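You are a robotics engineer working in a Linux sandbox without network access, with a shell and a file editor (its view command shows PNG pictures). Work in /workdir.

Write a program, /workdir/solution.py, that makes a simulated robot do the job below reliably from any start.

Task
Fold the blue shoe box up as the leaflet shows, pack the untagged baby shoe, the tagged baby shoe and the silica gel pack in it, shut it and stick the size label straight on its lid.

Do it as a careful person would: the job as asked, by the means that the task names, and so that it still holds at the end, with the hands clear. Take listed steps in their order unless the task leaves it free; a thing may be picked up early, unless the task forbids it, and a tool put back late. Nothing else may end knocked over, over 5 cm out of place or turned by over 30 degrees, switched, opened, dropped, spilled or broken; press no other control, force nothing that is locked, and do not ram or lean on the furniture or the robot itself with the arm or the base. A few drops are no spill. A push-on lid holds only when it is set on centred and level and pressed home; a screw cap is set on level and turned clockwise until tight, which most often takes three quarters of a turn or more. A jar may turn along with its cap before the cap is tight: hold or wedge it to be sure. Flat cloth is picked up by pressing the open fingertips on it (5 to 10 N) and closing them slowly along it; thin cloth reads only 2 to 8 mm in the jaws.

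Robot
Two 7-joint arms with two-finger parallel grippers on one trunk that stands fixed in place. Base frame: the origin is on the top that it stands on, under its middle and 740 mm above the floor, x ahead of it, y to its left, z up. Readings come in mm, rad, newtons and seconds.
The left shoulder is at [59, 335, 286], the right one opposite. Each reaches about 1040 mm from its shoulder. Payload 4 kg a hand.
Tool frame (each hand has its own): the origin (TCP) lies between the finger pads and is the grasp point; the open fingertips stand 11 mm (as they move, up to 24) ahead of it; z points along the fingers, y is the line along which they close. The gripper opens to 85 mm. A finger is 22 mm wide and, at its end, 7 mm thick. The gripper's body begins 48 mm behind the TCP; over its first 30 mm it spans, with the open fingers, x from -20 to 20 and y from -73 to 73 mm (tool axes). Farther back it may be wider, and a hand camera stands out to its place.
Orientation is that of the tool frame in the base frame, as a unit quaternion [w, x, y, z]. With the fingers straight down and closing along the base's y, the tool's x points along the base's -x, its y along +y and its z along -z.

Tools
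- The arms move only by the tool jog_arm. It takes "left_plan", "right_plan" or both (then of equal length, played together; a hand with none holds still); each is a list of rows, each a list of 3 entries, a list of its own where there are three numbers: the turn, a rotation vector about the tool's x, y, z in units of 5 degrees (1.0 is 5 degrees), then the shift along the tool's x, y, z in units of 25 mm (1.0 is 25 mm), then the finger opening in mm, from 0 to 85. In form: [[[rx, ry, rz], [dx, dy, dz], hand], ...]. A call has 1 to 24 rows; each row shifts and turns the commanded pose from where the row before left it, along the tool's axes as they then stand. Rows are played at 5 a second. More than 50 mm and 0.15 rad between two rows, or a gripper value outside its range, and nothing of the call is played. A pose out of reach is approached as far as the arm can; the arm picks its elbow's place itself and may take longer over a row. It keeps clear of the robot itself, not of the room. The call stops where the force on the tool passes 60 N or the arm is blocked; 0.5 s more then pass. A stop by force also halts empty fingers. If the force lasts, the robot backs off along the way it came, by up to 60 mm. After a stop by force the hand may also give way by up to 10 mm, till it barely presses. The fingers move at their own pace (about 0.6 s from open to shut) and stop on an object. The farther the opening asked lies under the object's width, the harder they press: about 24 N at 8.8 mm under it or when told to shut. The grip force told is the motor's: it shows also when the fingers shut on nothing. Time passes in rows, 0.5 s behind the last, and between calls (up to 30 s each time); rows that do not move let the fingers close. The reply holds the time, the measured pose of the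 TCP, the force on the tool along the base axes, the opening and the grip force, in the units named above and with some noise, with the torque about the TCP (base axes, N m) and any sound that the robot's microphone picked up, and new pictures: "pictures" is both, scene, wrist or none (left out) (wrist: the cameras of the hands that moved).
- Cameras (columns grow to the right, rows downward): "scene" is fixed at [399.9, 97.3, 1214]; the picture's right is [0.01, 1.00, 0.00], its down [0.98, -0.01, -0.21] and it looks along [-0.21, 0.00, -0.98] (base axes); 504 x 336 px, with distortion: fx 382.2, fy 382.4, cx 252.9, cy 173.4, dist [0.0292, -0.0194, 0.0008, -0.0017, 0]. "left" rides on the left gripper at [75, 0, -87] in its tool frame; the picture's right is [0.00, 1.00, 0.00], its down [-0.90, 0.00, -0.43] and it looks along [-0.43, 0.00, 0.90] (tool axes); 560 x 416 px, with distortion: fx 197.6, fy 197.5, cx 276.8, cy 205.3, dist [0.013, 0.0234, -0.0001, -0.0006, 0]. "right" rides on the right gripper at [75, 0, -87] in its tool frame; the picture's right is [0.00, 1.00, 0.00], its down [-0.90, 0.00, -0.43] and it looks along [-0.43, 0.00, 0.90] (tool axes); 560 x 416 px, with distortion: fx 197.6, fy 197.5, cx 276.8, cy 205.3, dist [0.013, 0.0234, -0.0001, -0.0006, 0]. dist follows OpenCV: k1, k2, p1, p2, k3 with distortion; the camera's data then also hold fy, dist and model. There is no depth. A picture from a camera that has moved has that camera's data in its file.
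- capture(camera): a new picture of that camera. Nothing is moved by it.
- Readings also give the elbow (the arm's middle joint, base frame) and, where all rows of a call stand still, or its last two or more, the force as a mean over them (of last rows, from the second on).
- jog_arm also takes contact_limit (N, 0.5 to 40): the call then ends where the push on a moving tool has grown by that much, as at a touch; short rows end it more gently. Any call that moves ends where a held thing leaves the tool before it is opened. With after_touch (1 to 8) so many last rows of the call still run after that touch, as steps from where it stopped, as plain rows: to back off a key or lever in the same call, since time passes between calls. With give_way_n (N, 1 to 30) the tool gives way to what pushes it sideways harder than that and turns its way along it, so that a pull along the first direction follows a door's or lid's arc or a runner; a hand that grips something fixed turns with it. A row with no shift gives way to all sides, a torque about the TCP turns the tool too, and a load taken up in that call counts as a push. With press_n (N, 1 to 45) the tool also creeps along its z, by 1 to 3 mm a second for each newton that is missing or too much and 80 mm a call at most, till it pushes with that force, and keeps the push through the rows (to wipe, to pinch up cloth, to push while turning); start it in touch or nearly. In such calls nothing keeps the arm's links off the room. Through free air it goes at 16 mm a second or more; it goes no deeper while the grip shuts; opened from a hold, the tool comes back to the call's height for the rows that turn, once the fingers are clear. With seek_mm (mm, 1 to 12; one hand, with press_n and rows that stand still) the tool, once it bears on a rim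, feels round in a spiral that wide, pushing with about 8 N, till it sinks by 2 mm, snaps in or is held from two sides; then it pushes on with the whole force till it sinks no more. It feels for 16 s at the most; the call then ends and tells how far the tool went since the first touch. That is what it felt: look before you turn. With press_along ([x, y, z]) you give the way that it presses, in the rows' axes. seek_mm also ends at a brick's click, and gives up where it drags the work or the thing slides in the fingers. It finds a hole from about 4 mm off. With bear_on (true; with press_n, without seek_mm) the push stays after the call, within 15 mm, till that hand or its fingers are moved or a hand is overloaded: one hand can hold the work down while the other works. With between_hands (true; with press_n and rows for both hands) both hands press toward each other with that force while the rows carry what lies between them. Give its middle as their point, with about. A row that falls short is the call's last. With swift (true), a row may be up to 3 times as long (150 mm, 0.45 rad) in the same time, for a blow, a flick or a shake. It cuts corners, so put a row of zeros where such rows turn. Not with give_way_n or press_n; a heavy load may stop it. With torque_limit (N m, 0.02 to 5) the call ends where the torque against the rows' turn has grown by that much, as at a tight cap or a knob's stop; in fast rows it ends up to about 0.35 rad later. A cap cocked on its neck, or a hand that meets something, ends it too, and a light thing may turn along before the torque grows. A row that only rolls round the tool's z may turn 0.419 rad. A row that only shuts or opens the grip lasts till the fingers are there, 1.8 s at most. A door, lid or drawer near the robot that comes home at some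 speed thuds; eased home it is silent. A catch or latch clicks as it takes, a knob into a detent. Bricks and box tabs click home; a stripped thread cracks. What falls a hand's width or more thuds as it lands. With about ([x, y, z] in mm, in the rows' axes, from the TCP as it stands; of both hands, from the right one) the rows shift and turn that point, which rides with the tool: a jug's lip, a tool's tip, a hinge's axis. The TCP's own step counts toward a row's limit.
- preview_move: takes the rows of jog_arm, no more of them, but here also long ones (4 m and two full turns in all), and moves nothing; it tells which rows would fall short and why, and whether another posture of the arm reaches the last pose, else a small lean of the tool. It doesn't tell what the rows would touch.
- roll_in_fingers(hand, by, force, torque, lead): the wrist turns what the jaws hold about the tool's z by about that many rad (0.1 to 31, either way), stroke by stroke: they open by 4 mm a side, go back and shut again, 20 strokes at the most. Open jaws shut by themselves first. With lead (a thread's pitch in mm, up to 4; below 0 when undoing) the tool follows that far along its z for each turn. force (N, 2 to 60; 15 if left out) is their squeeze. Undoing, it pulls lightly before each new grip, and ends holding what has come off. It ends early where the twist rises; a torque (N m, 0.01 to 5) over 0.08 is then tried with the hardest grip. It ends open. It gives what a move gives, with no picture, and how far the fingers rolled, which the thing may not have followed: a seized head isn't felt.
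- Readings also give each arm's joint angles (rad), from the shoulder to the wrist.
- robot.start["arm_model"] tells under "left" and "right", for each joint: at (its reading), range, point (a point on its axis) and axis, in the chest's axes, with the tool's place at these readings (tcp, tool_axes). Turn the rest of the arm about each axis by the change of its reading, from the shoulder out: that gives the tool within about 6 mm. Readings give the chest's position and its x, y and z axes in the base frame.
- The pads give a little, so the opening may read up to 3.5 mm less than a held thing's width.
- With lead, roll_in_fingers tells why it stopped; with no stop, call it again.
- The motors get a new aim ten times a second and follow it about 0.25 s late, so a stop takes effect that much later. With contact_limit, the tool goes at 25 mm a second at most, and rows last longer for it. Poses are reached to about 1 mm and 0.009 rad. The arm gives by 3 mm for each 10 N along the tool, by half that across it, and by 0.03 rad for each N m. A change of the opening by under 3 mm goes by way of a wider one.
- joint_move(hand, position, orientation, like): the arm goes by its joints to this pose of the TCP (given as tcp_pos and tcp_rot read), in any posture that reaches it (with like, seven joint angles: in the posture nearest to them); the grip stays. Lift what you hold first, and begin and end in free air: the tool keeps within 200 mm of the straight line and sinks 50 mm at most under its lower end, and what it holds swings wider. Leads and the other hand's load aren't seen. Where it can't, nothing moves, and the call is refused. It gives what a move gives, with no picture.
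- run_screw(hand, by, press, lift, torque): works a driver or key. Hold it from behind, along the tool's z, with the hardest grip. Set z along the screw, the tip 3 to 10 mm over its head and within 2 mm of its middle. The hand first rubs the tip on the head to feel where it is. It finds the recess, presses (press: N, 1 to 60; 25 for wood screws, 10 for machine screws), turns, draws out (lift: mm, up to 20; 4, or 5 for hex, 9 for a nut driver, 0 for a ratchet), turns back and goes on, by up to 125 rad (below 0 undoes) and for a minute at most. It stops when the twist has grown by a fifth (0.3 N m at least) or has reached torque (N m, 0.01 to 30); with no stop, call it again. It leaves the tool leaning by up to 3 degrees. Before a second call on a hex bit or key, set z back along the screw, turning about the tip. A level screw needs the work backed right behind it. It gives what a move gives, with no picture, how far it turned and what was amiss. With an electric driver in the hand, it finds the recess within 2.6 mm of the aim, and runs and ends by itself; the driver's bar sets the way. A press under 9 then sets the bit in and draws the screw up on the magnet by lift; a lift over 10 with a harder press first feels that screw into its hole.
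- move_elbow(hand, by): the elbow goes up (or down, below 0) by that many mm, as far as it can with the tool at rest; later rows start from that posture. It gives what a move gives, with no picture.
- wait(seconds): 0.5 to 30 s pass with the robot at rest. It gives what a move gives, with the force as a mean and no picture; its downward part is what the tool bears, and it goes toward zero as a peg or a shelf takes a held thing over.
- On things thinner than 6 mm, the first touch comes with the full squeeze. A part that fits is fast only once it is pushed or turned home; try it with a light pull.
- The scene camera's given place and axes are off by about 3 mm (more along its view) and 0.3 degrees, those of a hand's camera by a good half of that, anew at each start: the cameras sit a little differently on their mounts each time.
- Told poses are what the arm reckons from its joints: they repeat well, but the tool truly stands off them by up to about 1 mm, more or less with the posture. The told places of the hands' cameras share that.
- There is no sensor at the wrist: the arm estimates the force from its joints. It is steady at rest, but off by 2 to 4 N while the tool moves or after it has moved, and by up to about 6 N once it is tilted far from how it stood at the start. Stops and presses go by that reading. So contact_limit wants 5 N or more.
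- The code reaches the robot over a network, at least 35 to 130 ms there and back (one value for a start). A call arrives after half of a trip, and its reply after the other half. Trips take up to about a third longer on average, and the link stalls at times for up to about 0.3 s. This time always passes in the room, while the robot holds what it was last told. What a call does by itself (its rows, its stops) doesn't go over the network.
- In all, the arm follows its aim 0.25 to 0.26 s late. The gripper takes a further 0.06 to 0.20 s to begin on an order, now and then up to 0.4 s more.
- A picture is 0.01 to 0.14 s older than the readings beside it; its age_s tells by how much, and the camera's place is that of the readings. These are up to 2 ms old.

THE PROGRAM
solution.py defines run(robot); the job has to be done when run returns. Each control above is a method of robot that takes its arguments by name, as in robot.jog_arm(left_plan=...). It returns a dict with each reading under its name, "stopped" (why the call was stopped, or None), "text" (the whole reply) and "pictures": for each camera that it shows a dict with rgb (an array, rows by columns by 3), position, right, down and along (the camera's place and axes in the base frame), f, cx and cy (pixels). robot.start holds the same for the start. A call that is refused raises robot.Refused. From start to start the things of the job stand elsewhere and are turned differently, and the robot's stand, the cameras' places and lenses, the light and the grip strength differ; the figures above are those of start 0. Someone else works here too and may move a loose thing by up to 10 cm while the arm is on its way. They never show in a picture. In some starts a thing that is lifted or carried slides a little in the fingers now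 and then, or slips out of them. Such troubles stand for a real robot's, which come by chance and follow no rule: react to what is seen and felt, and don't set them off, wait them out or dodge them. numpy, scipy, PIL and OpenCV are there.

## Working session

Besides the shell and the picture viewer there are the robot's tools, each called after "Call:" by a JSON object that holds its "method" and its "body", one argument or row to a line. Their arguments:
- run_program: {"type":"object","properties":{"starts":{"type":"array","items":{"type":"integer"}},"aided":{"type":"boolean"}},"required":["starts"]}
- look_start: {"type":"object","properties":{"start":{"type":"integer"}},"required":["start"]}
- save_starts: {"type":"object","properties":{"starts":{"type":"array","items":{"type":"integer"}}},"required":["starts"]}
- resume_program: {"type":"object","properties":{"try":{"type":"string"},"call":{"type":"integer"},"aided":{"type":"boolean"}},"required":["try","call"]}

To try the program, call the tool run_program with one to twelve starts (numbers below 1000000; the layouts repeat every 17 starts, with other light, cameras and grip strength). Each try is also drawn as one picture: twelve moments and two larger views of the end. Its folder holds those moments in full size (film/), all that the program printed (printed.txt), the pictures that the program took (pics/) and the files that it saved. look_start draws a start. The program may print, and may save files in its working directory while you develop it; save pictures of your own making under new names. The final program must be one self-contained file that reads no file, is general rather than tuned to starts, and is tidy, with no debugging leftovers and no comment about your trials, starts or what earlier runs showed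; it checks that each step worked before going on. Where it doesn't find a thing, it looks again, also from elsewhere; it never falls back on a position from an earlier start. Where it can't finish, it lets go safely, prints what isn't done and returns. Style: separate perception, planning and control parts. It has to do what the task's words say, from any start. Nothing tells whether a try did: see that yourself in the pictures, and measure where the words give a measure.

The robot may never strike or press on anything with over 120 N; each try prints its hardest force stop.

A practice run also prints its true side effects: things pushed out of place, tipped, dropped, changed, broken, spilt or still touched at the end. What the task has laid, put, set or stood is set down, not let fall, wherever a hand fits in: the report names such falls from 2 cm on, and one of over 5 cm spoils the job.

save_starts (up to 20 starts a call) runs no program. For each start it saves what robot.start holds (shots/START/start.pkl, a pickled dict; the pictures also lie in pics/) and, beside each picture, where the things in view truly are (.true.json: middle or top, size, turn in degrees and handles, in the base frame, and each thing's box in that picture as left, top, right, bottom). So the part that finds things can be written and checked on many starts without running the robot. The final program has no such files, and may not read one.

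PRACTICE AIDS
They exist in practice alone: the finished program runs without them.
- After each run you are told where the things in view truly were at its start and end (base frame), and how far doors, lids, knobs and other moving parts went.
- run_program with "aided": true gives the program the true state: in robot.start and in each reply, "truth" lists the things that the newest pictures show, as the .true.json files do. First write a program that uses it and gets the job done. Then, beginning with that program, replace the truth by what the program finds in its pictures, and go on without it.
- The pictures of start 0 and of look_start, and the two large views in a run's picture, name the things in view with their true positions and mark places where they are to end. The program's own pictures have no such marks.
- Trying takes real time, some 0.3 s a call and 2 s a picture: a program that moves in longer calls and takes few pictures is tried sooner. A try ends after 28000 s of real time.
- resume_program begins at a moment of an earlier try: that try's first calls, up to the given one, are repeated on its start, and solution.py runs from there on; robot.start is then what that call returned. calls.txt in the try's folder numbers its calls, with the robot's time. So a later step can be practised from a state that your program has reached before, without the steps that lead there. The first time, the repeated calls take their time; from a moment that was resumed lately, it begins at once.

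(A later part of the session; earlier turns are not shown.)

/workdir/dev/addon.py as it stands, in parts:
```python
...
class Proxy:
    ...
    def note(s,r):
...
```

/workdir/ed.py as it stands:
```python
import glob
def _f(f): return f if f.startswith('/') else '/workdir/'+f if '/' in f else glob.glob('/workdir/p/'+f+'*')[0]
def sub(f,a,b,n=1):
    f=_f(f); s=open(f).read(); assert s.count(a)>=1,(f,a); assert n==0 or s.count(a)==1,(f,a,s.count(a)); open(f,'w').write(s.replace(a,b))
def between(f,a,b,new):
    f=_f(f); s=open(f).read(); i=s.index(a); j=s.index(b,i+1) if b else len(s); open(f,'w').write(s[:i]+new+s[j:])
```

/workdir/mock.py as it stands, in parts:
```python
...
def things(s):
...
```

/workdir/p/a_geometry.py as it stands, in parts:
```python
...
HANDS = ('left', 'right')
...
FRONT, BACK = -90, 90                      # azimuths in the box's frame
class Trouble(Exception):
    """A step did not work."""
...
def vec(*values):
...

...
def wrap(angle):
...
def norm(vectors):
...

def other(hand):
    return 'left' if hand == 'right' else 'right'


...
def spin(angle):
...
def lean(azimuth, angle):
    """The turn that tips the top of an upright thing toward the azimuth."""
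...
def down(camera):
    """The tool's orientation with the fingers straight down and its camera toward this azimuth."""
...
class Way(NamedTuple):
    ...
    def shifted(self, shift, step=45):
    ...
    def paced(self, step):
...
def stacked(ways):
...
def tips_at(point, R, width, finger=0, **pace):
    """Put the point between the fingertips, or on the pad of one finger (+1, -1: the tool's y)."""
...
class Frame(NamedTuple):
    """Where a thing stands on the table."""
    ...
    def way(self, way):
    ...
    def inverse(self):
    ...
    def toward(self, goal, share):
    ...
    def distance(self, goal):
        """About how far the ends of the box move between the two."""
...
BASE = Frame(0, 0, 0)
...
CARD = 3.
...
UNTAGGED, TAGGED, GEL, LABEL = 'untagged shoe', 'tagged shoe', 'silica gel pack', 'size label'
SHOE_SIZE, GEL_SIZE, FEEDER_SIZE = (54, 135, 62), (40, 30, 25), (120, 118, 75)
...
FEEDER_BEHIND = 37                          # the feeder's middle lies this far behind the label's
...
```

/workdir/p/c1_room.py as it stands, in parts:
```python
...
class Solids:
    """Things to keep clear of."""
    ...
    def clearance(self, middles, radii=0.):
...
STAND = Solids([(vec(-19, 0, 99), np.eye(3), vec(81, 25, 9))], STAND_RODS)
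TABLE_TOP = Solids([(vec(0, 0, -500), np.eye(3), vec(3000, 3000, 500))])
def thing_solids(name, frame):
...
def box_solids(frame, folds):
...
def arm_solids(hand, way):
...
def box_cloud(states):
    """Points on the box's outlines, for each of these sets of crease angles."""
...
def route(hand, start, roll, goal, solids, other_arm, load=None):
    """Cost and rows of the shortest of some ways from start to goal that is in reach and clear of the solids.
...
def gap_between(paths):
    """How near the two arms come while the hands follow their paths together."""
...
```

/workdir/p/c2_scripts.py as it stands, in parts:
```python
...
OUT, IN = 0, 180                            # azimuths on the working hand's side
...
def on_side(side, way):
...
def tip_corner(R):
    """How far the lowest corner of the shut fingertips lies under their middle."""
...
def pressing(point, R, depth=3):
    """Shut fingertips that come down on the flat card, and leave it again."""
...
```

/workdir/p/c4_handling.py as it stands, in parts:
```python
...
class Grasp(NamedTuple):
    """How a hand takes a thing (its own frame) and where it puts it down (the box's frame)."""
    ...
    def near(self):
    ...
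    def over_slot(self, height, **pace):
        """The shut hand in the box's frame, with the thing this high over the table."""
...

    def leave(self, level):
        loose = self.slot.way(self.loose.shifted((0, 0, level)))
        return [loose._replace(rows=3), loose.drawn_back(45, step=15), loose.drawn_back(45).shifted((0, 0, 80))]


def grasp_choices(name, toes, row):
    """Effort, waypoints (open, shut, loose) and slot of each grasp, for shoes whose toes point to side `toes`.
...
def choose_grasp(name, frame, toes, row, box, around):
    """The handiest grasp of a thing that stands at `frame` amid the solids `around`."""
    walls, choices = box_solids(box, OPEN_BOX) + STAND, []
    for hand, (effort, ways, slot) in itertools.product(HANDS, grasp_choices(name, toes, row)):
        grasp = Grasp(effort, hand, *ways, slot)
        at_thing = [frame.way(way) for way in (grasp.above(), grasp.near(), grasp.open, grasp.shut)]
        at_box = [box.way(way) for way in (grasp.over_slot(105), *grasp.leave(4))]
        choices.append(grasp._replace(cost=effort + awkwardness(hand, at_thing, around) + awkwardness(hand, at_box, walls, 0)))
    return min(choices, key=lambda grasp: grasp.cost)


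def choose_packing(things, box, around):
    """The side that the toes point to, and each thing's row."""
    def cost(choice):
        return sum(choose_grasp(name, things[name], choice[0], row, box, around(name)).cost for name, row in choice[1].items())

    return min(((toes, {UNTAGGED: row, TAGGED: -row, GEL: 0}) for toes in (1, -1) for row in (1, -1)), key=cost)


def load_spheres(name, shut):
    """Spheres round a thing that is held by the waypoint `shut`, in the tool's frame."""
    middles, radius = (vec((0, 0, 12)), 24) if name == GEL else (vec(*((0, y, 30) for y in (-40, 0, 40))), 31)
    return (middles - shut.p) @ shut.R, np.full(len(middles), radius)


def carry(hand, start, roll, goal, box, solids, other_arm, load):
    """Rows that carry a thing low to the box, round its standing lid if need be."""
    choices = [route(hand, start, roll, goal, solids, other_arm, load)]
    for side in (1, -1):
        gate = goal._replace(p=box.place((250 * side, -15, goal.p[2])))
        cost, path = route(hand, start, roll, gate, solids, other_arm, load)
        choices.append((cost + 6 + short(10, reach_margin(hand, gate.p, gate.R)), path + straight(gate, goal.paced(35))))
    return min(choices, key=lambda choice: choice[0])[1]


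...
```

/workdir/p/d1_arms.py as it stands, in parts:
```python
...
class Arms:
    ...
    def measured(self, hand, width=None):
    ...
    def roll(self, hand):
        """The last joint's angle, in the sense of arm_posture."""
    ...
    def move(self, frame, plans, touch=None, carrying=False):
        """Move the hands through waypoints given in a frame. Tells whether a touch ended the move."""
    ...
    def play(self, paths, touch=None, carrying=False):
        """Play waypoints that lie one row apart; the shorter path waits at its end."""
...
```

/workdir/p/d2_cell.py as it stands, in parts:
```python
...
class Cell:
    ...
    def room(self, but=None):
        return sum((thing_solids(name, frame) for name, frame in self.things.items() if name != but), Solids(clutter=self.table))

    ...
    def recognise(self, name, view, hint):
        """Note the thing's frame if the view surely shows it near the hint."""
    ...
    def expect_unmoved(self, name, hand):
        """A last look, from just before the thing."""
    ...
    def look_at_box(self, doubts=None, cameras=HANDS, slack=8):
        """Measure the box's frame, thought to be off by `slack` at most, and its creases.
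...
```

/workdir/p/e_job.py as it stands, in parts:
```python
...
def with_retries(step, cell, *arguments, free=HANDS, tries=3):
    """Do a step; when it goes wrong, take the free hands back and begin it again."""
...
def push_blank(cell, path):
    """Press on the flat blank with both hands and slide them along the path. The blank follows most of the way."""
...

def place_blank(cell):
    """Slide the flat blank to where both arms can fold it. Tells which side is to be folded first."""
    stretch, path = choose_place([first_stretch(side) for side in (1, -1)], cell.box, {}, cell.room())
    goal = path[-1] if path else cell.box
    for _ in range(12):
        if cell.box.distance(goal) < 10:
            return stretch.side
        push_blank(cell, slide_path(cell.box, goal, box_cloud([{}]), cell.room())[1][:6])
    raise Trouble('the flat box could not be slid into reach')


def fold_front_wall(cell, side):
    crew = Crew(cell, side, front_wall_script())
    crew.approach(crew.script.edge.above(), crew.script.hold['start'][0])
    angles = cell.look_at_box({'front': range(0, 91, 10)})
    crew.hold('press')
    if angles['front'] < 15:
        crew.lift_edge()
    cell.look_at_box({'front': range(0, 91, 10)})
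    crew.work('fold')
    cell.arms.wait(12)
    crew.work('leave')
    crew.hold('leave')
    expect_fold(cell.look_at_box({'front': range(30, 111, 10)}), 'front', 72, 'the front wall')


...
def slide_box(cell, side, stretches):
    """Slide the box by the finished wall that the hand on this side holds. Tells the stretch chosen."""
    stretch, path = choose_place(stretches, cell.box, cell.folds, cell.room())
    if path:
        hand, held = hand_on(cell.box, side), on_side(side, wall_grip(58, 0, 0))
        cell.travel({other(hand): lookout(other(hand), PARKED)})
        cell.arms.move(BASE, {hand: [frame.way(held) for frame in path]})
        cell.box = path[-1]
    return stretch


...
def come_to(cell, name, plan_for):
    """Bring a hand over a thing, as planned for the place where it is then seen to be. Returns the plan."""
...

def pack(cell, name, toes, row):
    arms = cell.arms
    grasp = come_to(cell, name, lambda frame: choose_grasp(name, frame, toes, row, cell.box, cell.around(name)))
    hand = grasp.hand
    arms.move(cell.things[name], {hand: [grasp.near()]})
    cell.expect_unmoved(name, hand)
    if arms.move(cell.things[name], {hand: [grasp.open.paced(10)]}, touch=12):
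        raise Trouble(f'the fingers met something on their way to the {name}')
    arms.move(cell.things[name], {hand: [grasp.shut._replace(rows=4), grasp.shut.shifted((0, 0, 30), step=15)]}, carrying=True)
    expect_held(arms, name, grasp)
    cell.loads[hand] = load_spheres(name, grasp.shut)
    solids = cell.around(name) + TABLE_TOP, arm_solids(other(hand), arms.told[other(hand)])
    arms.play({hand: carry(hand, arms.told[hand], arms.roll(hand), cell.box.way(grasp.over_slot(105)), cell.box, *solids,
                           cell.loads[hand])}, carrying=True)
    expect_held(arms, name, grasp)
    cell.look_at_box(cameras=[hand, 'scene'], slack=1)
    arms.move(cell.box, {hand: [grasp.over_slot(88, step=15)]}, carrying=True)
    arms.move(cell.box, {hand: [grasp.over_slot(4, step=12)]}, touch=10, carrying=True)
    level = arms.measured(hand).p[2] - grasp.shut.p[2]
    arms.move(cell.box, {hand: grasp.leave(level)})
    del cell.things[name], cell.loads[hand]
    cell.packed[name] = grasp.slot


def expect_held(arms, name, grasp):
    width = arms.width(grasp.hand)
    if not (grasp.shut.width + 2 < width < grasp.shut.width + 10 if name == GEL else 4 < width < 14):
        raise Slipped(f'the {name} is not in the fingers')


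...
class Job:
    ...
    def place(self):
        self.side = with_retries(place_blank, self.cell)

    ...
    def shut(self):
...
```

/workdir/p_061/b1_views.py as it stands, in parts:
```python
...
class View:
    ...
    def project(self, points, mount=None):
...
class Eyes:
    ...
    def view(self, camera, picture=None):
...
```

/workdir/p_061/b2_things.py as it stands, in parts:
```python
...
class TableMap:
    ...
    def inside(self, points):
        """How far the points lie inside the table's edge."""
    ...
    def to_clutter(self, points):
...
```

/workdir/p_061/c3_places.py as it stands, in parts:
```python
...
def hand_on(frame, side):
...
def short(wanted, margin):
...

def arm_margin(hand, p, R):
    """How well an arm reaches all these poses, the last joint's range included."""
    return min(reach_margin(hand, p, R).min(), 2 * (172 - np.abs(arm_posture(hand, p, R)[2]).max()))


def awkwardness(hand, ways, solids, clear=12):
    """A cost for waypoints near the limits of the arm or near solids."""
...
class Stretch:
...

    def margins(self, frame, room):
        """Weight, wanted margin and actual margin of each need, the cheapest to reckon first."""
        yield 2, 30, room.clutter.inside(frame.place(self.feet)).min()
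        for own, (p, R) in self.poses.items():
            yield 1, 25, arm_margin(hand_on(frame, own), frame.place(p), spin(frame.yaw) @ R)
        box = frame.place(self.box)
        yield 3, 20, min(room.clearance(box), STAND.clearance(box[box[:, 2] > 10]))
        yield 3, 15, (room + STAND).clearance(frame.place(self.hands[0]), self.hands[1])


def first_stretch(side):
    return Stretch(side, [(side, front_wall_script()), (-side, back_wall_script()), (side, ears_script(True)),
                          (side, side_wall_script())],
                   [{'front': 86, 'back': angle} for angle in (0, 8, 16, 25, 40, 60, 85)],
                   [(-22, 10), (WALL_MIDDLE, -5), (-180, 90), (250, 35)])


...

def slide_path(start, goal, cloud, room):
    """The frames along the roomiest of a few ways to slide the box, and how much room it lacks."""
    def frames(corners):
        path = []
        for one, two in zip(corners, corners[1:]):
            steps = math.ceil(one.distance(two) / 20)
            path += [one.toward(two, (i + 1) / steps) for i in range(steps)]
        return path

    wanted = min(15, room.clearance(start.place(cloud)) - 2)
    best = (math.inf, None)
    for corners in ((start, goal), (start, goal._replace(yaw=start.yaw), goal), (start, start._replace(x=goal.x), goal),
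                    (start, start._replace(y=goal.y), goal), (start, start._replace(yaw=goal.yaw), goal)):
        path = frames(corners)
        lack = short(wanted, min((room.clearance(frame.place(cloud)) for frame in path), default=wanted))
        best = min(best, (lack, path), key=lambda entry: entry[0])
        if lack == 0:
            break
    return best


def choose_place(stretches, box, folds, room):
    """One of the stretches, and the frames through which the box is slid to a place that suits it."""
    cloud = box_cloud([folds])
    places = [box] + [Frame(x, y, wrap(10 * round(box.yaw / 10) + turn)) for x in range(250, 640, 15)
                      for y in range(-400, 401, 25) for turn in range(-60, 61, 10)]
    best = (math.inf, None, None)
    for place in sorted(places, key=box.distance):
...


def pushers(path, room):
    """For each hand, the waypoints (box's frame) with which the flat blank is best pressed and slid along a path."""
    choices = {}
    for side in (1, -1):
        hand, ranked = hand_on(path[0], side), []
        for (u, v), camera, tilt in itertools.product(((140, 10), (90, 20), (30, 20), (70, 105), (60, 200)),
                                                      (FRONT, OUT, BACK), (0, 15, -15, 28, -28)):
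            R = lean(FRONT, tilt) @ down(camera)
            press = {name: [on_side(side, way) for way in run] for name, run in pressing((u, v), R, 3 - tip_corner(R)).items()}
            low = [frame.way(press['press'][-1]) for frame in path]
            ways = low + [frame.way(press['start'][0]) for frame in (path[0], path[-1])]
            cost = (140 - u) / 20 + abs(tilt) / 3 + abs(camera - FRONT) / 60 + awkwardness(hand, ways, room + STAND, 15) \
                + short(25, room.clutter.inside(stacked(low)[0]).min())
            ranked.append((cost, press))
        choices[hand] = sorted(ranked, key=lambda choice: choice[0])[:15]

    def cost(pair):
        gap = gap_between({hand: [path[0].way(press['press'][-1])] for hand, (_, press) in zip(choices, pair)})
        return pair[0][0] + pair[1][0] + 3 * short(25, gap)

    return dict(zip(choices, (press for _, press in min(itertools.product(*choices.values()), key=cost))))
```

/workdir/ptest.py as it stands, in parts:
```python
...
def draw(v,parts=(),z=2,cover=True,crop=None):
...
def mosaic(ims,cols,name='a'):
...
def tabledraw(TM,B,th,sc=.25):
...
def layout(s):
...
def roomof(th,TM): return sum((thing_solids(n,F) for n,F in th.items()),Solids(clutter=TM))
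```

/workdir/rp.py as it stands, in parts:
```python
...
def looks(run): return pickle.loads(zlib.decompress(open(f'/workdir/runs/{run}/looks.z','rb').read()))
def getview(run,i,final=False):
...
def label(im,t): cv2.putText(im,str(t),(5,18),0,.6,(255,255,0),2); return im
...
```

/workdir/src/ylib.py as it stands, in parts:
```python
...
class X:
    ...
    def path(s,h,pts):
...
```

View /workdir/v/a.png

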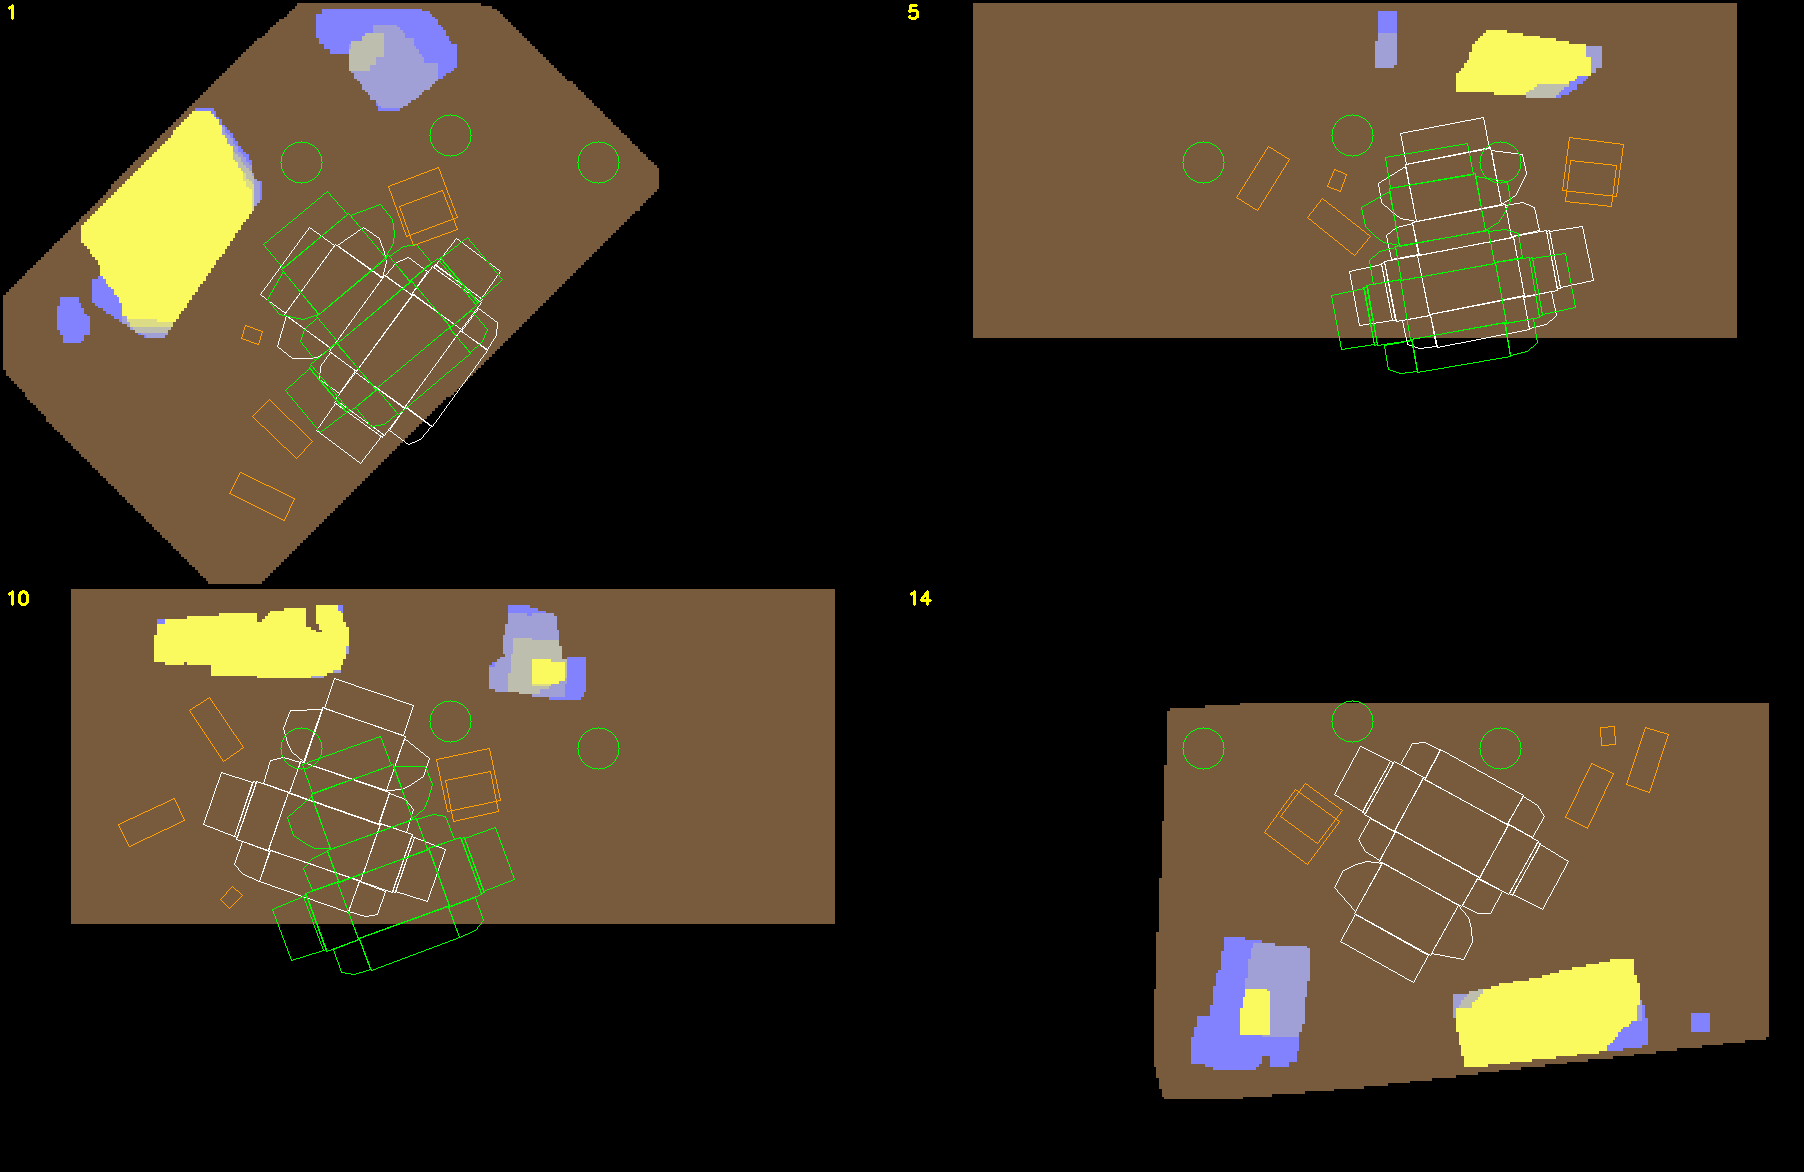

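```bash
cd /workdir; cat > /tmp/l2.py <<'E'
import sys; sys.path.insert(0,"/workdir")
from rp import *
import re
ims=[]
for run in ('061_start19','061_start24'):
    L=looks(run); s=int(run[9:]); F=layout(s%17)[1][LABEL]
    c=[]
    for i,d in enumerate(L):
        if d['camera']=='scene' or i>60 and i<len(L)-25: continue
        v=getview(run,i); m=F.place((0,37,40)); px=v.project(m); dist=norm(v.position-m) if hasattr(v,'position') else 0
        if 60<px[0]<500 and 60<px[1]<360 and v.depth(m[None])[0]>0 if hasattr(v,'depth') else 60<px[0]<500 and 60<px[1]<360: c.append((dist,i))
    print(sorted(c)[:8])
    for _,i in sorted(c)[:3]: ims.append(label(draw(getview(run,i),z=2,cover=False,crop=(*F.place((0,37,40)),420)),i))
mosaic(ims,3)
E
python3 /tmp/l2.py; sed -n '/^def feeder_model\|^def thing_model/,/^$/p' p/b2_things.py; cat mtest.py | head -30
```

```text
[(np.float64(215.89322759133586), 78), (np.float64(277.99352431806295), 77), (np.float64(278.6138285182585), 14), (np.float64(333.05407410544746), 81), (np.float64(333.13886935966644), 79), (np.float64(340.2860670266022), 83), (np.float64(340.64441463176667), 85), (np.float64(341.8146706384697), 65)]
[(np.float64(206.86545794403148), 77), (np.float64(216.9025122936177), 76), (np.float64(219.21802898188736), 81), (np.float64(271.0699765815635), 14), (np.float64(273.7243127280792), 33), (np.float64(279.72249607426414), 80), (np.float64(279.93510869442895), 75), (np.float64(295.64995471616027), 35)]
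def thing_model(name, level=0):
    """A shoe, the gel pack or the label on its feeder, standing at this level."""
    if name == GEL:
        parts = [('pale', [np.vstack([brick((-20, 20), (-12, 12), (2, 23)), brick((-17, 17), (-15, 15), (2, 23))])])]
    elif name == LABEL:
        parts = [('white', [brick((-51, 51), (-46, 46), (LABEL_HEIGHT,))]),
                 ('grey', [brick((-57, 57), (46, 95), (LABEL_HEIGHT,))])]
    else:
        parts = [('shoe', [SHOE_FRONT, SHOE_BACK]), ('dark', [SHOE_OPENING])]
    return Model(lambda _: [(colour, [piece + (0, 0, level) for piece in pieces]) for colour, pieces in parts])

# offline crash test of the whole job with a kinematic mock and stubbed perception
import sys,os,time,pickle,numpy as np; sys.path.insert(0,'/workdir'); os.chdir('/tmp')
import solution as S, ptest, mock
for n in map(int,sys.argv[1:]):
    r=mock.Mock(n); B,th,TM=ptest.layout(n); real=S.Cell.__dict__['survey']
    def survey(c,p):
        c.view_from(S.LOOKOUTS[0]); c.view_from(S.LOOKOUTS[1]); c.box=S.Frame(*B); c.table=TM; c.view_box()
        for k,f in th.items(): c.close_view(f.origin+(0,0,25)); c.things[k]=S.Frame(*f)
    S.Cell.survey=survey
    def look(c,doubts={},cameras=0,**k):
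        c.folds.setdefault('lid',0); return {k:(0 if S.who() in('look',) and 0 else 90) if k in doubts and max(doubts[k])>92 or k in doubts and k[0] in('outer',) else 0 for k in S.CREASE_PLAY}
    S.Cell.look_at_box=look; S.Cell.recognise=lambda *a:True; S.Cell.look_at_front_ear=lambda *a:60; S.Cell.expect_unmoved=lambda *a:0; S.expect_fold=S.expect_held=lambda *a:0; S.Crew.expect_card=lambda *a,**k:0
    S.Arms.lag=lambda s,h:-3*S.vec(1,1,1); S.Eyes.view=lambda *a:None; S.Cell.look_at_label=lambda *a:S.BASE; S.fit=lambda v,m,f,**k:S.Fit(f,{},1,100); S.Arms.force=lambda s,h:S.vec(0,0,-4.*(S.who()=='force' or 1)*(s.told[h].width==0))
    oj=r.jog_arm
    def jog(**k): x=oj(**k); x['text']='click'; return x
    r.jog_arm=jog; t=time.time(); S.D.n=0
    S.run(r); print(n,'robot %.0fs calls %d cpu %.0fs'%(r.r['time_s'],r.calls,time.time()-t))
    sys.stdout.flush()
    for h in ():
        p=np.array([a for a,b,c in r.trace[h]]); R=np.array([b for a,b,c in r.trace[h]]); print('  ',h,'reach %.0f roll %.0f'%(S.reach_margin(h,p,R).min(),abs(S.arm_posture(h,p,R)[2]).max()))
    os.system('grep -E "PLAN|TROUBLE|Error|==" /tmp/log.txt' if len(sys.argv)==2 else 'grep -E "TIGHT|TROUBLE|Error" /tmp/log.txt')
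```

View /workdir/v/a.png

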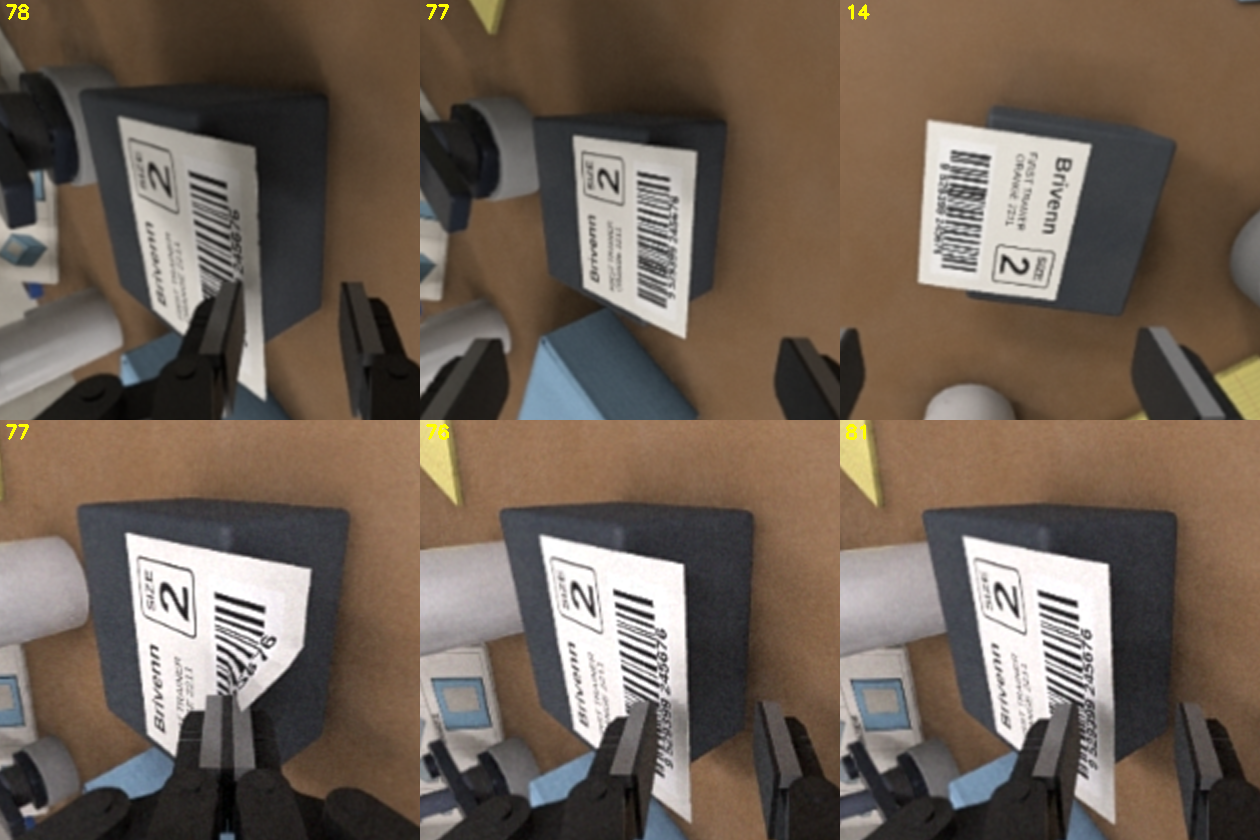

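```bash
cd /workdir; cp -r p p_062pre; cat > /tmp/old_places.py <<'E'
import sys; sys.path.insert(0,"/workdir")
from rp import *
for s in range(17):
    B,th,TM=layout(s); room=roomof(th,TM)
    try:
        st,path=choose_place([first_stretch(k) for k in (1,-1)],B,{},room); g=path[-1] if path else B
        print(s,np.round(g),st.side,[round(m[2]) for m in st.margins(g,room)])
    except Trouble as e: print(s,e)
E
python3 /tmp/old_places.py; grep -n "choose_place\|margins\|TIGHT" -B1 -A3 dev/addon.py | head -60
```

```text
0 [370. 175.  90.] 1 [21, 57, 2, 14, 24]
1 [ 445. -125.  130.] -1 [182, 19, 20, 11, -20]
2 [ 415. -150.   90.] -1 [30, -1, 90, 17, 35]
3 [ 415. -150.   90.] -1 [30, -1, 90, 41, 49]
4 [415. -25.  90.] -1 [30, 4, 29, 27, 17]
5 [370. 225. 100.] 1 [86, 34, -13, -6, 23]
6 [415. 175.  90.] 1 [30, 99, -9, 16, 50]
7 [415.  25.  90.] 1 [30, 29, 4, 27, 13]
8 [415. 100.  90.] 1 [30, 61, -6, 27, 26]
9 [ 415. -150.   90.] -1 [30, -1, 90, 21, 32]
10 [ 385. -125.  110.] -1 [12, 30, 90, -8, -15]
11 [ 370. -175.   90.] -1 [34, 2, 57, 14, 24]
12 [400.  75.  80.] 1 [27, 70, 8, 14, -2]
13 [ 415. -150.   90.] -1 [30, -1, 90, 41, 33]
14 there is no place where both arms can work on the box
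15 [ 415. -150.   90.] -1 [30, -1, 90, 41, 49]
16 [415.  25.  90.] 1 [30, 29, 4, 27, 25]
45-        m=reach_margin(h,*stacked(path)); r=np.abs(arm_posture(h,*stacked(path))[2])
46:        if m.min()<-3 or r.max()>172: LOG('  TIGHT',who.name,'travel'*trav,h,'reach %.0f at %d/%d'%(m.min(),m.argmin(),len(m)),path[m.argmin()].p.round(),vec(*arm_posture(h,path[m.argmin()].p,path[m.argmin()].R)).round(),'roll %.0f at %d'%(r.max(),r.argmax()))
47-    try: return old(s,paths,*a,**k)
48-    finally:
49-        B=spin(D.cell.box.yaw if D.cell.box else 0)
--
109-    globals()[name]=f
110:FMT={'choose_place':lambda r:(r[0].side,r[1] and vec(*r[1][-1])),'choose_packing':str,'choose_label_hold':str,'pushers':lambda r:[(h,p['press'][-1].p) for h,p in r.items()]}
111-for _n in FMT: logged(_n)
112-def state(job):
113-    c=job.cell
```

```bash
cd /workdir; cat > /tmp/e.py <<'E'
import sys; sys.path.insert(0,'/workdir')
from ed import *
between('c3','    def margins(self, frame, room):','def first_stretch','''    def costs(self, frame, table):
        """What the table and the robot itself make a place cost, the cheapest to reckon first."""
        yield lack(2, 30, table.inside(frame.place(self.feet)).min())
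        for own, (p, R) in self.poses.items():
            yield lack(1, 25, arm_margin(hand_on(frame, own), frame.place(p), spin(frame.yaw) @ R))
        yield self.crowding(frame, STAND, self.box[self.box[:, 2] > 10])
        yield self.crowding(frame, Solids(clutter=table), self.box)

    def crowding(self, frame, solids, box):
        gaps = solids.clearance(frame.place(box)), solids.clearance(frame.place(self.hands[0]), self.hands[1])
        return lack(3, 20, gaps[0]) + lack(3, 15, gaps[1]) + 5 * short(0, min(gaps))


''')
sub('c3','''def arm_margin(''','''def lack(weight, wanted, margin):
    return weight * short(wanted, margin) if margin > -25 else math.inf


def arm_margin(''')
sub('c3','''        lack = short(wanted, min((room.clearance(frame.place(cloud)) for frame in path), default=wanted))
        best = min(best, (lack, path), key=lambda entry: entry[0])
        if lack == 0:''','''        missing = short(wanted, min((room.clearance(frame.place(cloud)) for frame in path), default=wanted))
        best = min(best, (missing, path), key=lambda entry: entry[0])
        if missing == 0:''')
between('c3','def choose_place(','def pushers(','''class Placing(NamedTuple):
    """A stretch, the frames through which the box is slid for it, and what is done with each thing beforehand."""
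    stretch: Stretch
    path: list
    options: dict


class Option(NamedTuple):
    """A thing is left, or moved by some action. Its frame is then this one, or None if it is set aside."""
    effort: float
    frame: object
    action: object = None


def staying(things):
    return {name: [Option(0, frame)] for name, frame in things.items()}


def room_amid(things, table):
    return sum((thing_solids(name, frame) for name, frame in things.items() if frame), Solids(clutter=table))


def choose_place(stretches, box, folds, table, options):
    """The best placing for one of the stretches, given the options for each thing on the table."""
    def cost_of(stretch, place, name, option):
        return option.effort + (stretch.crowding(place, thing_solids(name, option.frame), stretch.box) if option.frame else 0)

    cloud = box_cloud([folds])
    places = [box] + [Frame(x, y, wrap(10 * round(box.yaw / 10) + turn)) for x in range(250, 640, 15)
                      for y in range(-400, 401, 25) for turn in range(-60, 61, 10)]
    least, best = 1000, None
    for place, stretch in itertools.product(sorted(places, key=box.distance), stretches):
        cost, chosen = box.distance(place) / 25 + 10 * (place is not box), {}
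        for more in stretch.costs(place, table):
            cost += more
            if cost >= least:
                break
        for name, each in options.items():
            if cost < least:
                more, chosen[name] = min(((cost_of(stretch, place, name, option), option) for option in each), key=first)
                cost += more
        if cost < least:
            room = room_amid({name: option.frame for name, option in chosen.items()}, table)
            missing, path = slide_path(box, place, cloud, room)
            if missing < 12 and cost + 3 * missing < least:
                least, best = cost + 3 * missing, Placing(stretch, path, chosen)
    if best is None:
        raise Trouble('there is no place where both arms can work on the box')
    return best


BLANK_MIDDLE, BLANK_RADIUS = Frame(0, 63, 0), 292       # the circle round the flat blank
FACING = 90                                             # the box's yaw with its lid toward the robot


def faces_away(box):
    return abs(wrap(box.yaw - FACING)) > 75


def choose_pivot(box, table, things):
    """The point about which the blank is best turned round."""
    def cost(point):
        gaps = {name: thing_solids(name, frame).clearance(point[None]) for name, frame in things.items()}
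        return (norm(point - box.frame(BLANK_MIDDLE).origin) / 25 + short(150, table.inside(point))
                + 3 * short(BLANK_RADIUS + 15, min(gaps.pop(LABEL), table.to_clutter(point[None])[0]))
                + sum(min(30, 3 * short(BLANK_RADIUS + 15, gap)) for gap in gaps.values()))

    return min((vec(x, y, 0) for x in range(220, 460, 10) for y in range(-350, 351, 10)), key=cost)


def turning_path(box, pivot):
    """The frames through which the blank's middle is brought to the pivot and its lid turned toward the robot."""
    middle = box.frame(BLANK_MIDDLE)
    path = frames_along((middle, Frame(*pivot[:2], box.yaw), Frame(*pivot[:2], FACING)))
    return [frame.frame(BLANK_MIDDLE.inverse()) for frame in path]


''')
between('c3','def slide_path(','    wanted = min(15','''def frames_along(corners):
    path = []
    for one, two in zip(corners, corners[1:]):
        steps = math.ceil(one.distance(two) / 20)
        path += [one.toward(two, (i + 1) / steps) for i in range(steps)]
    return path


def slide_path(start, goal, cloud, room):
    """How much room is missing on the roomiest of a few ways to slide the box, and its frames."""
''')
sub('c3','path = frames(corners)','path = frames_along(corners)')
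between('c3','def pushers(',None,'''def pushers(path, room):
    """For each hand, the waypoints (box's frame) with which the flat blank is best pressed and slid along a path."""
    def ranked(hand, side):
        choices = []
        for (u, v), camera, tilt in itertools.product(((140, 10), (90, 20), (30, 20), (70, 105), (60, 200)),
                                                      (FRONT, OUT, BACK), (0, 15, -15, 28, -28)):
            R = lean(FRONT, tilt) @ down(camera)
            press = {name: [on_side(side, way) for way in run] for name, run in pressing((u, v), R, 3 - tip_corner(R)).items()}
            low = [frame.way(press['press'][-1]) for frame in path]
            ways = low + [frame.way(press['start'][0]) for frame in (path[0], path[-1])]
            cost = (140 - u) / 20 + abs(tilt) / 3 + abs(camera - FRONT) / 60 + awkwardness(hand, ways, room + STAND, 15) \\
                + short(25, room.clutter.inside(stacked(low)[0]).min())
            choices.append((cost, press))
        return sorted(choices, key=first)[:15]

    def cost(pair):
        gap = min(gap_between({hand: [frame.way(press['press'][-1])] for hand, (_, press) in zip(HANDS, pair)})
                  for frame in (path[0], path[-1]))
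        return pair[0][0] + pair[1][0] + 3 * short(25, gap)

    pairs = [pair for side in (1, -1) for pair in itertools.product(ranked('left', side), ranked('right', -side))]
    return dict(zip(HANDS, (press for _, press in min(pairs, key=cost))))
''')
sub('a','''def other(hand):''','''def first(entry):
    return entry[0]


def other(hand):''')
sub('c4','''def load_spheres(''','''def choose_spot(name, frame, busy, around):
    """The handiest grasp that sets a thing down on a free spot of the table, far from the busy points."""
    def cost(spot):
        return (norm(spot - frame.origin) / 30 + 2 * short(110, around.clutter.inside(spot))
                + short(170, around.clearance(spot[None] + (0, 0, 30))) + short(230, norm(busy - spot).min()))

    spots = sorted(((cost(spot), spot) for spot in (vec(x, y, 0) for x in range(0, 850, 40) for y in range(-760, 761, 40))), key=first)
    choices = []
    for hand, row in itertools.product(HANDS, (1, -1)):
        for effort, ways, _ in grasp_choices(name, 1, row):
            grasp = Grasp(effort, hand, *ways, frame)
            choices.append(grasp._replace(cost=effort + awkwardness(hand, grasp.at_thing(frame), around)))
    placed = []
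    for grasp, (effort, spot), turn in itertools.product(sorted(choices, key=first)[:4], spots[:60], (0, 60, -60)):
        grasp = grasp._replace(slot=Frame(*spot[:2], wrap(frame.yaw + turn)))
        placed.append(grasp._replace(cost=grasp.cost + effort + abs(turn) / 20 + awkwardness(grasp.hand, grasp.at_slot(BASE), around)))
    return min(placed, key=first)


NUDGE = 40                                  # the feeder may be pushed this far and still counts as in its place


class Nudge(NamedTuple):
    """Open fingers push the feeder low down on the side at this azimuth. Waypoints are in the label's frame."""
    hand: str
    azimuth: int
    camera: int
    tilt: int

    def beside(self, gap, z, **pace):
        point = vec(0, FEEDER_BEHIND, z) + spin(self.azimuth)[:, 0] * (FEEDER_SIZE[0] / 2 + 11 + gap)
        return tips_at(point, lean(self.azimuth, self.tilt) @ down(self.azimuth + self.camera), 70, **pace)

    def above(self):
        return self.beside(14, 160)

    def lower(self):
        return self.beside(14, 24, step=15)

    def push(self):
        return [self.beside(-NUDGE, 24, step=5), self.beside(14 - NUDGE, 24, step=8), self.beside(14 - NUDGE, 160)]

    def shift(self):
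        return Frame(*(5 - NUDGE) * spin(self.azimuth)[:2, 0], 0)


def choose_nudge(frame, azimuth, around):
    """Cost and hand of the handiest push on this side of the feeder."""
    nudges = [Nudge(hand, azimuth, camera, tilt) for hand in HANDS for camera in (0, 180) for tilt in (5, 15, 30)]
    return min(((nudge.tilt / 3 + awkwardness(nudge.hand, [frame.way(way) for way in (nudge.lower(), *nudge.push())], around), nudge)
                for nudge in nudges), key=first)


def choose_clearing(box, things, table):
    """How to make room for the folding: the pivot for turning the blank, if need be, an option for each thing, and the busy points."""
    blank, pivot, path = box_cloud([{}]), None, [box]
    options = {name: [Option(0, frame), Option(55, None)] for name, frame in things.items()}
    options[LABEL].pop()
    around = room_amid({**things, LABEL: None}, table) + STAND + box_solids(box, {})
    for azimuth in (0, 90, 180):
        cost, nudge = choose_nudge(things[LABEL], azimuth, around)
        frame = things[LABEL].frame(nudge.shift())
        if around.clearance(frame.place([(x, FEEDER_BEHIND + y, 20) for x in (-60, 0, 60) for y in (-60, 0, 60)])) > 20:
            options[LABEL].append(Option(65 + cost, frame, nudge))
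    if faces_away(box):
        pivot = choose_pivot(box, table, things)
        path += turning_path(box, pivot)
        for name in (UNTAGGED, TAGGED, GEL):
            if min(thing_solids(name, things[name]).clearance(frame.place(blank)) for frame in path[1:]) < 15:
                options[name] = [Option(0, None)]
    stretch, more, chosen = choose_place([first_stretch(side) for side in (1, -1)], path[-1], {}, table, options)
    path += more
    return pivot, chosen, np.vstack([frame.place(blank) for frame in path[::3] + path[-1:]] + [path[-1].place(stretch.hands[0])])


def load_spheres(''')
sub('c4','''    def leave(self, level):''','''    def at_thing(self, frame):
        return [frame.way(way) for way in (self.above(), self.near(), self.open, self.shut)]

    def at_slot(self, frame):
        return [frame.way(way) for way in (self.over_slot(105), *self.leave(4))]

    def leave(self, level):''')
between('c4','        at_thing = [frame.way','def choose_packing','''        choices.append(grasp._replace(cost=effort + awkwardness(hand, grasp.at_thing(frame), around)
                                      + awkwardness(hand, grasp.at_slot(box), walls, 0)))
    return min(choices, key=first)


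''')
sub('d2','''        return sum((thing_solids(name, frame) for name, frame in self.things.items() if name != but), Solids(clutter=self.table))''',
'''        return room_amid({**self.things, but: None}, self.table)''')
between('e','def place_blank(','def fold_front_wall','''def turn_blank(cell, pivot):
    for _ in range(12):
        if abs(wrap(cell.box.yaw - FACING)) < 12:
            return
        push_blank(cell, turning_path(cell.box, pivot)[:5])
    raise Trouble('the flat box could not be turned round')


def place_blank(cell):
    """Slide the flat blank to where both arms can fold it. Tells which side is to be folded first."""
    stretch, path, _ = choose_place([first_stretch(side) for side in (1, -1)], cell.box, {}, cell.table, staying(cell.things))
    goal = path[-1] if path else cell.box
    for _ in range(12):
        if cell.box.distance(goal) < 10:
            return stretch.side
        push_blank(cell, slide_path(cell.box, goal, box_cloud([{}]), cell.room())[1][:6])
    raise Trouble('the flat box could not be slid into reach')


''')
sub('e','''    stretch, path = choose_place(stretches, cell.box, cell.folds, cell.room())''','''    stretch, path, _ = choose_place(stretches, cell.box, cell.folds, cell.table, staying(cell.things))''')
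between('e','def pack(cell','def expect_held','''def pick_up(cell, name, grasp_for):
    arms = cell.arms
    grasp = come_to(cell, name, grasp_for)
    hand, frame = grasp.hand, cell.things[name]
    arms.move(frame, {hand: [grasp.near()]})
    cell.expect_unmoved(name, hand)
    if arms.move(frame, {hand: [grasp.open.paced(10)]}, touch=12):
        raise Trouble(f'the fingers met something on their way to the {name}')
    arms.move(frame, {hand: [grasp.shut._replace(rows=4), grasp.shut.shifted((0, 0, 30), step=15)]}, carrying=True)
    expect_held(arms, name, grasp)
    cell.loads[hand] = load_spheres(name, grasp.shut)
    return grasp


def carry_over_slot(cell, name, grasp, frame, gates=()):
    arms, hand = cell.arms, grasp.hand
    solids = cell.around(name) + TABLE_TOP, arm_solids(other(hand), arms.told[other(hand)])
    arms.play({hand: carry(hand, arms.told[hand], arms.roll(hand), frame.way(grasp.over_slot(105)), gates, *solids,
                           cell.loads[hand])}, carrying=True)
    expect_held(arms, name, grasp)


def set_down(cell, grasp, frame, floor):
    arms, hand = cell.arms, grasp.hand
    arms.move(frame, {hand: [grasp.over_slot(88, step=15)]}, carrying=True)
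    arms.move(frame, {hand: [grasp.over_slot(floor + 1, step=12)]}, touch=10, carrying=True)
    arms.move(frame, {hand: grasp.leave(arms.measured(hand).p[2] - grasp.shut.p[2])})
    del cell.loads[hand]


def set_aside(cell, name, busy):
    grasp = pick_up(cell, name, lambda frame: choose_spot(name, frame, busy, cell.around(name)))
    carry_over_slot(cell, name, grasp, BASE)
    set_down(cell, grasp, BASE, 0)
    cell.things[name] = grasp.slot


def nudge_feeder(cell, azimuth):
    arms = cell.arms
    nudge = come_to(cell, LABEL, lambda frame: choose_nudge(frame, azimuth, cell.around(LABEL))[1])
    frame = cell.things[LABEL]
    cell.expect_unmoved(LABEL, nudge.hand)
    if arms.move(frame, {nudge.hand: [nudge.lower()]}, touch=10):
        raise Trouble('the fingers met something on their way to the feeder')
    arms.move(frame, {nudge.hand: nudge.push()})
    cell.things[LABEL] = frame.frame(nudge.shift())
    cell.recognise(LABEL, cell.eyes.view(nudge.hand), cell.things[LABEL])


def make_room(cell):
    """Move what would hinder the folding, and turn the blank round if its lid points away from the robot."""
    pivot, options, busy = choose_clearing(cell.box, cell.things, cell.table)
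    for name, option in options.items():
        if option.action:
            with_retries(nudge_feeder, cell, option.action.azimuth)
        elif not option.frame:
            with_retries(set_aside, cell, name, busy, tries=5)
    if pivot is not None:
        with_retries(turn_blank, cell, pivot)


def pack(cell, name, toes, row):
    grasp = pick_up(cell, name, lambda frame: choose_grasp(name, frame, toes, row, cell.box, cell.around(name)))
    carry_over_slot(cell, name, grasp, cell.box, gates=[cell.box.place((250 * side, -15, 0)) for side in (1, -1)])
    cell.look_at_box(cameras=[grasp.hand, 'scene'], slack=1)
    set_down(cell, grasp, cell.box, CARD)
    del cell.things[name]
    cell.packed[name] = grasp.slot


''')
sub('e','''        self.side = with_retries(place_blank, self.cell)''','''        make_room(self.cell)
        self.side = with_retries(place_blank, self.cell)''')
between('c4','def carry(','        cost, path = route(hand, start, roll, gate','''def carry(hand, start, roll, goal, gates, solids, other_arm, load):
    """Rows that carry a thing low to the goal, by way of one of the gates (points on the table) if need be."""
    choices = [route(hand, start, roll, goal, solids, other_arm, load)]
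    for point in gates:
        gate = goal._replace(p=point + (0, 0, goal.p[2]))
''')
sub('dev/addon.py',"'choose_packing':str,","'choose_packing':str,'choose_clearing':lambda r:(r[0],{k:o for k,o in r[1].items() if o.action or not o.frame}),'choose_spot':lambda g:(g.cost,g.hand,g.slot),")
E
python3 /tmp/e.py; sed -i 's/key=lambda \(entry\|choice\|order\): \(entry\|choice\|order\)\[0\]/key=first/' p/c*.py p/d*.py p/e*.py; grep -n "first\b" p/*.py | grep -v "key=first" | grep -v '"""\|#' | head -20; grep -n "pack\b\|'pack'\|set_down\|INBOX" dev/addon.py | head
```

```text
p/a_geometry.py:75:def first(entry):
p/b1_views.py:134:        probes, first = [np.zeros((0, 5))], 0
p/b1_views.py:143:                    probes += [[first + a, first + b, (i + 0.5) / count, along[1] / norm(along),
p/b1_views.py:145:            first += len(piece)
p/d1_arms.py:50:            for first in range(0, length, 24):
p/d1_arms.py:51:                self._jog({hand: path[first:first + 24] for hand, path in paths.items()}, touch)
p/d1_arms.py:62:                told = first + int(let_go.group(1)) - 1
p/d1_arms.py:63:                row = min(told, 1 + min(range(told, max(first, told - 3) - 1, -1), key=lambda row: sum(
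p/d1_arms.py:66:                row = min(first + 24, length) - 1
p/d2_cell.py:35:        A hand that falls short lets the other one go first. If that does not help, the arms begin afresh.
p/e_job.py:398:                ('fold up the front and back walls', self.long_walls), ('fold the first side wall', self.first_side),
8:TN={UNTAGGED:'untagged baby shoe',TAGGED:'tagged baby shoe',GEL:'silica gel pack',LABEL:'size label'}
131:            if T and i>5: LOG('  INBOX',*['%s %s z%s tilt%s'%(n[:5],ERR(TF(D.T[t]),TF(T)),D.T[t]['foot_top_z'],D.T[t]['tilt']) for n,t in TN.items() if t in D.T and norm(ERR(TF(D.T[t]),TF(T))[:2])<150])
```

```bash
cd /workdir; sed -i 's/key=first/key=by_cost/' p/*.py; sed -i 's/^def first(entry):/def by_cost(entry):/' p/a_geometry.py; cat > /tmp/new_places.py <<'E'
import sys; sys.path.insert(0,"/workdir")
from rp import *
ims=[]
for s in map(int,sys.argv[1:]):
    B,th,TM=layout(s); t=time.time(); th0=dict(th)
    try:
        pivot,opt,busy=choose_clearing(B,th,TM); t1=time.time()-t; fr=[(B,{},(255,255,255))]; note=[]
        for n,o in opt.items():
            if o.action: th[n]=o.frame; note.append((n,o.action,round(o.effort)))
            elif not o.frame:
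                g=choose_spot(n,th[n],busy,room_amid({**th,n:None},TM)+STAND+box_solids(B,{})); th[n]=g.slot; note.append((n,g.hand,np.round(g.slot),round(g.cost)))
        if pivot is not None: B=turning_path(B,pivot)[-1]; fr.append((B,{},(255,0,255)))
        st,path,_=choose_place([first_stretch(k) for k in (1,-1)],B,{},TM,staying(th)); g=path[-1] if path else B; fr.append((g,{},(0,255,0)))
        room=room_amid(th,TM); box=g.place(st.box)
        print(s,np.round(g),st.side,[round(c) for c in st.costs(g,TM)],round(room.clearance(box)),round(STAND.clearance(box[box[:,2]>10])),round((room+STAND).clearance(g.place(st.hands[0]),st.hands[1])),pivot,note,'%.0f %.0f'%(t1,time.time()-t))
        if note: ims.append(label(tabledraw(TM,fr,th,0.35),s))
    except Trouble as e: print(s,e)
mosaic(ims,3)
E
python3 /tmp/new_places.py $(seq 0 16)
```

```text
0 [385. 175. 100.] 1 [26, 1, 39, 1, 0] 61 20 31 None [] 2 4
1 [ 475. -175.  120.] -1 [0, 0, 10, 15, 0] 30 51 10 None [('tagged shoe', 'right', array([ 640., -680., -164.]), 13)] 5 9
2 [ 415. -150.   90.] -1 [0, 26, 0, 0, 0] 17 41 35 None [] 2 5
3 [ 415. -150.   90.] -1 [0, 26, 0, 0, 0] 75 41 49 None [] 2 5
4 [415. -25.  90.] -1 [0, 21, 0, 0, 0] 48 27 17 None [] 3 6
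5 [415. 150.  90.] 1 [0, 0, 26, 0, 0] 49 41 49 None [('tagged shoe', 'left', array([ 280., -360.,  141.]), 55)] 6 9
6 [415. 175.  90.] 1 [0, 0, 34, 11, 0] 24 16 50 None [] 4 8
7 [415.  25.  90.] 1 [0, 0, 21, 0, 0] 27 27 13 None [] 4 6
8 [415. 100.  90.] 1 [0, 0, 31, 0, 0] 44 27 26 None [] 3 5
9 [ 415. -150.   90.] -1 [0, 26, 0, 0, 0] 21 41 32 None [] 2 5
10 [ 400. -125.  100.] -1 [6, 15, 0, 25, 0] 21 12 23 None [('size label', Nudge(hand='left', azimuth=180, camera=0, tilt=30), 75)] 6 12
11 [ 370. -175.   90.] -1 [0, 23, 0, 18, 0] 90 14 24 None [] 3 6
12 [415.  25.  90.] 1 [0, 0, 21, 0, 0] 18 27 21 None [('tagged shoe', 'left', array([ 80., 600., 113.]), 29)] 6 11
13 [ 415. -150.   90.] -1 [0, 26, 0, 0, 0] 47 41 33 None [] 4 7
14 [355. 175.  90.] 1 [0, 0, 18, 59, 109] 28 1 -8 [270. 280.   0.] [('tagged shoe', 'left', array([ 440.,  760., -116.]), 55), ('size label', Nudge(hand='left', azimuth=180, camera=0, tilt=5), 67)] 10 19
15 [ 415. -150.   90.] -1 [0, 26, 0, 0, 0] 47 41 49 None [] 2 4
16 [415.  25.  90.] 1 [0, 0, 21, 0, 0] 34 27 25 None [] 2 5
```

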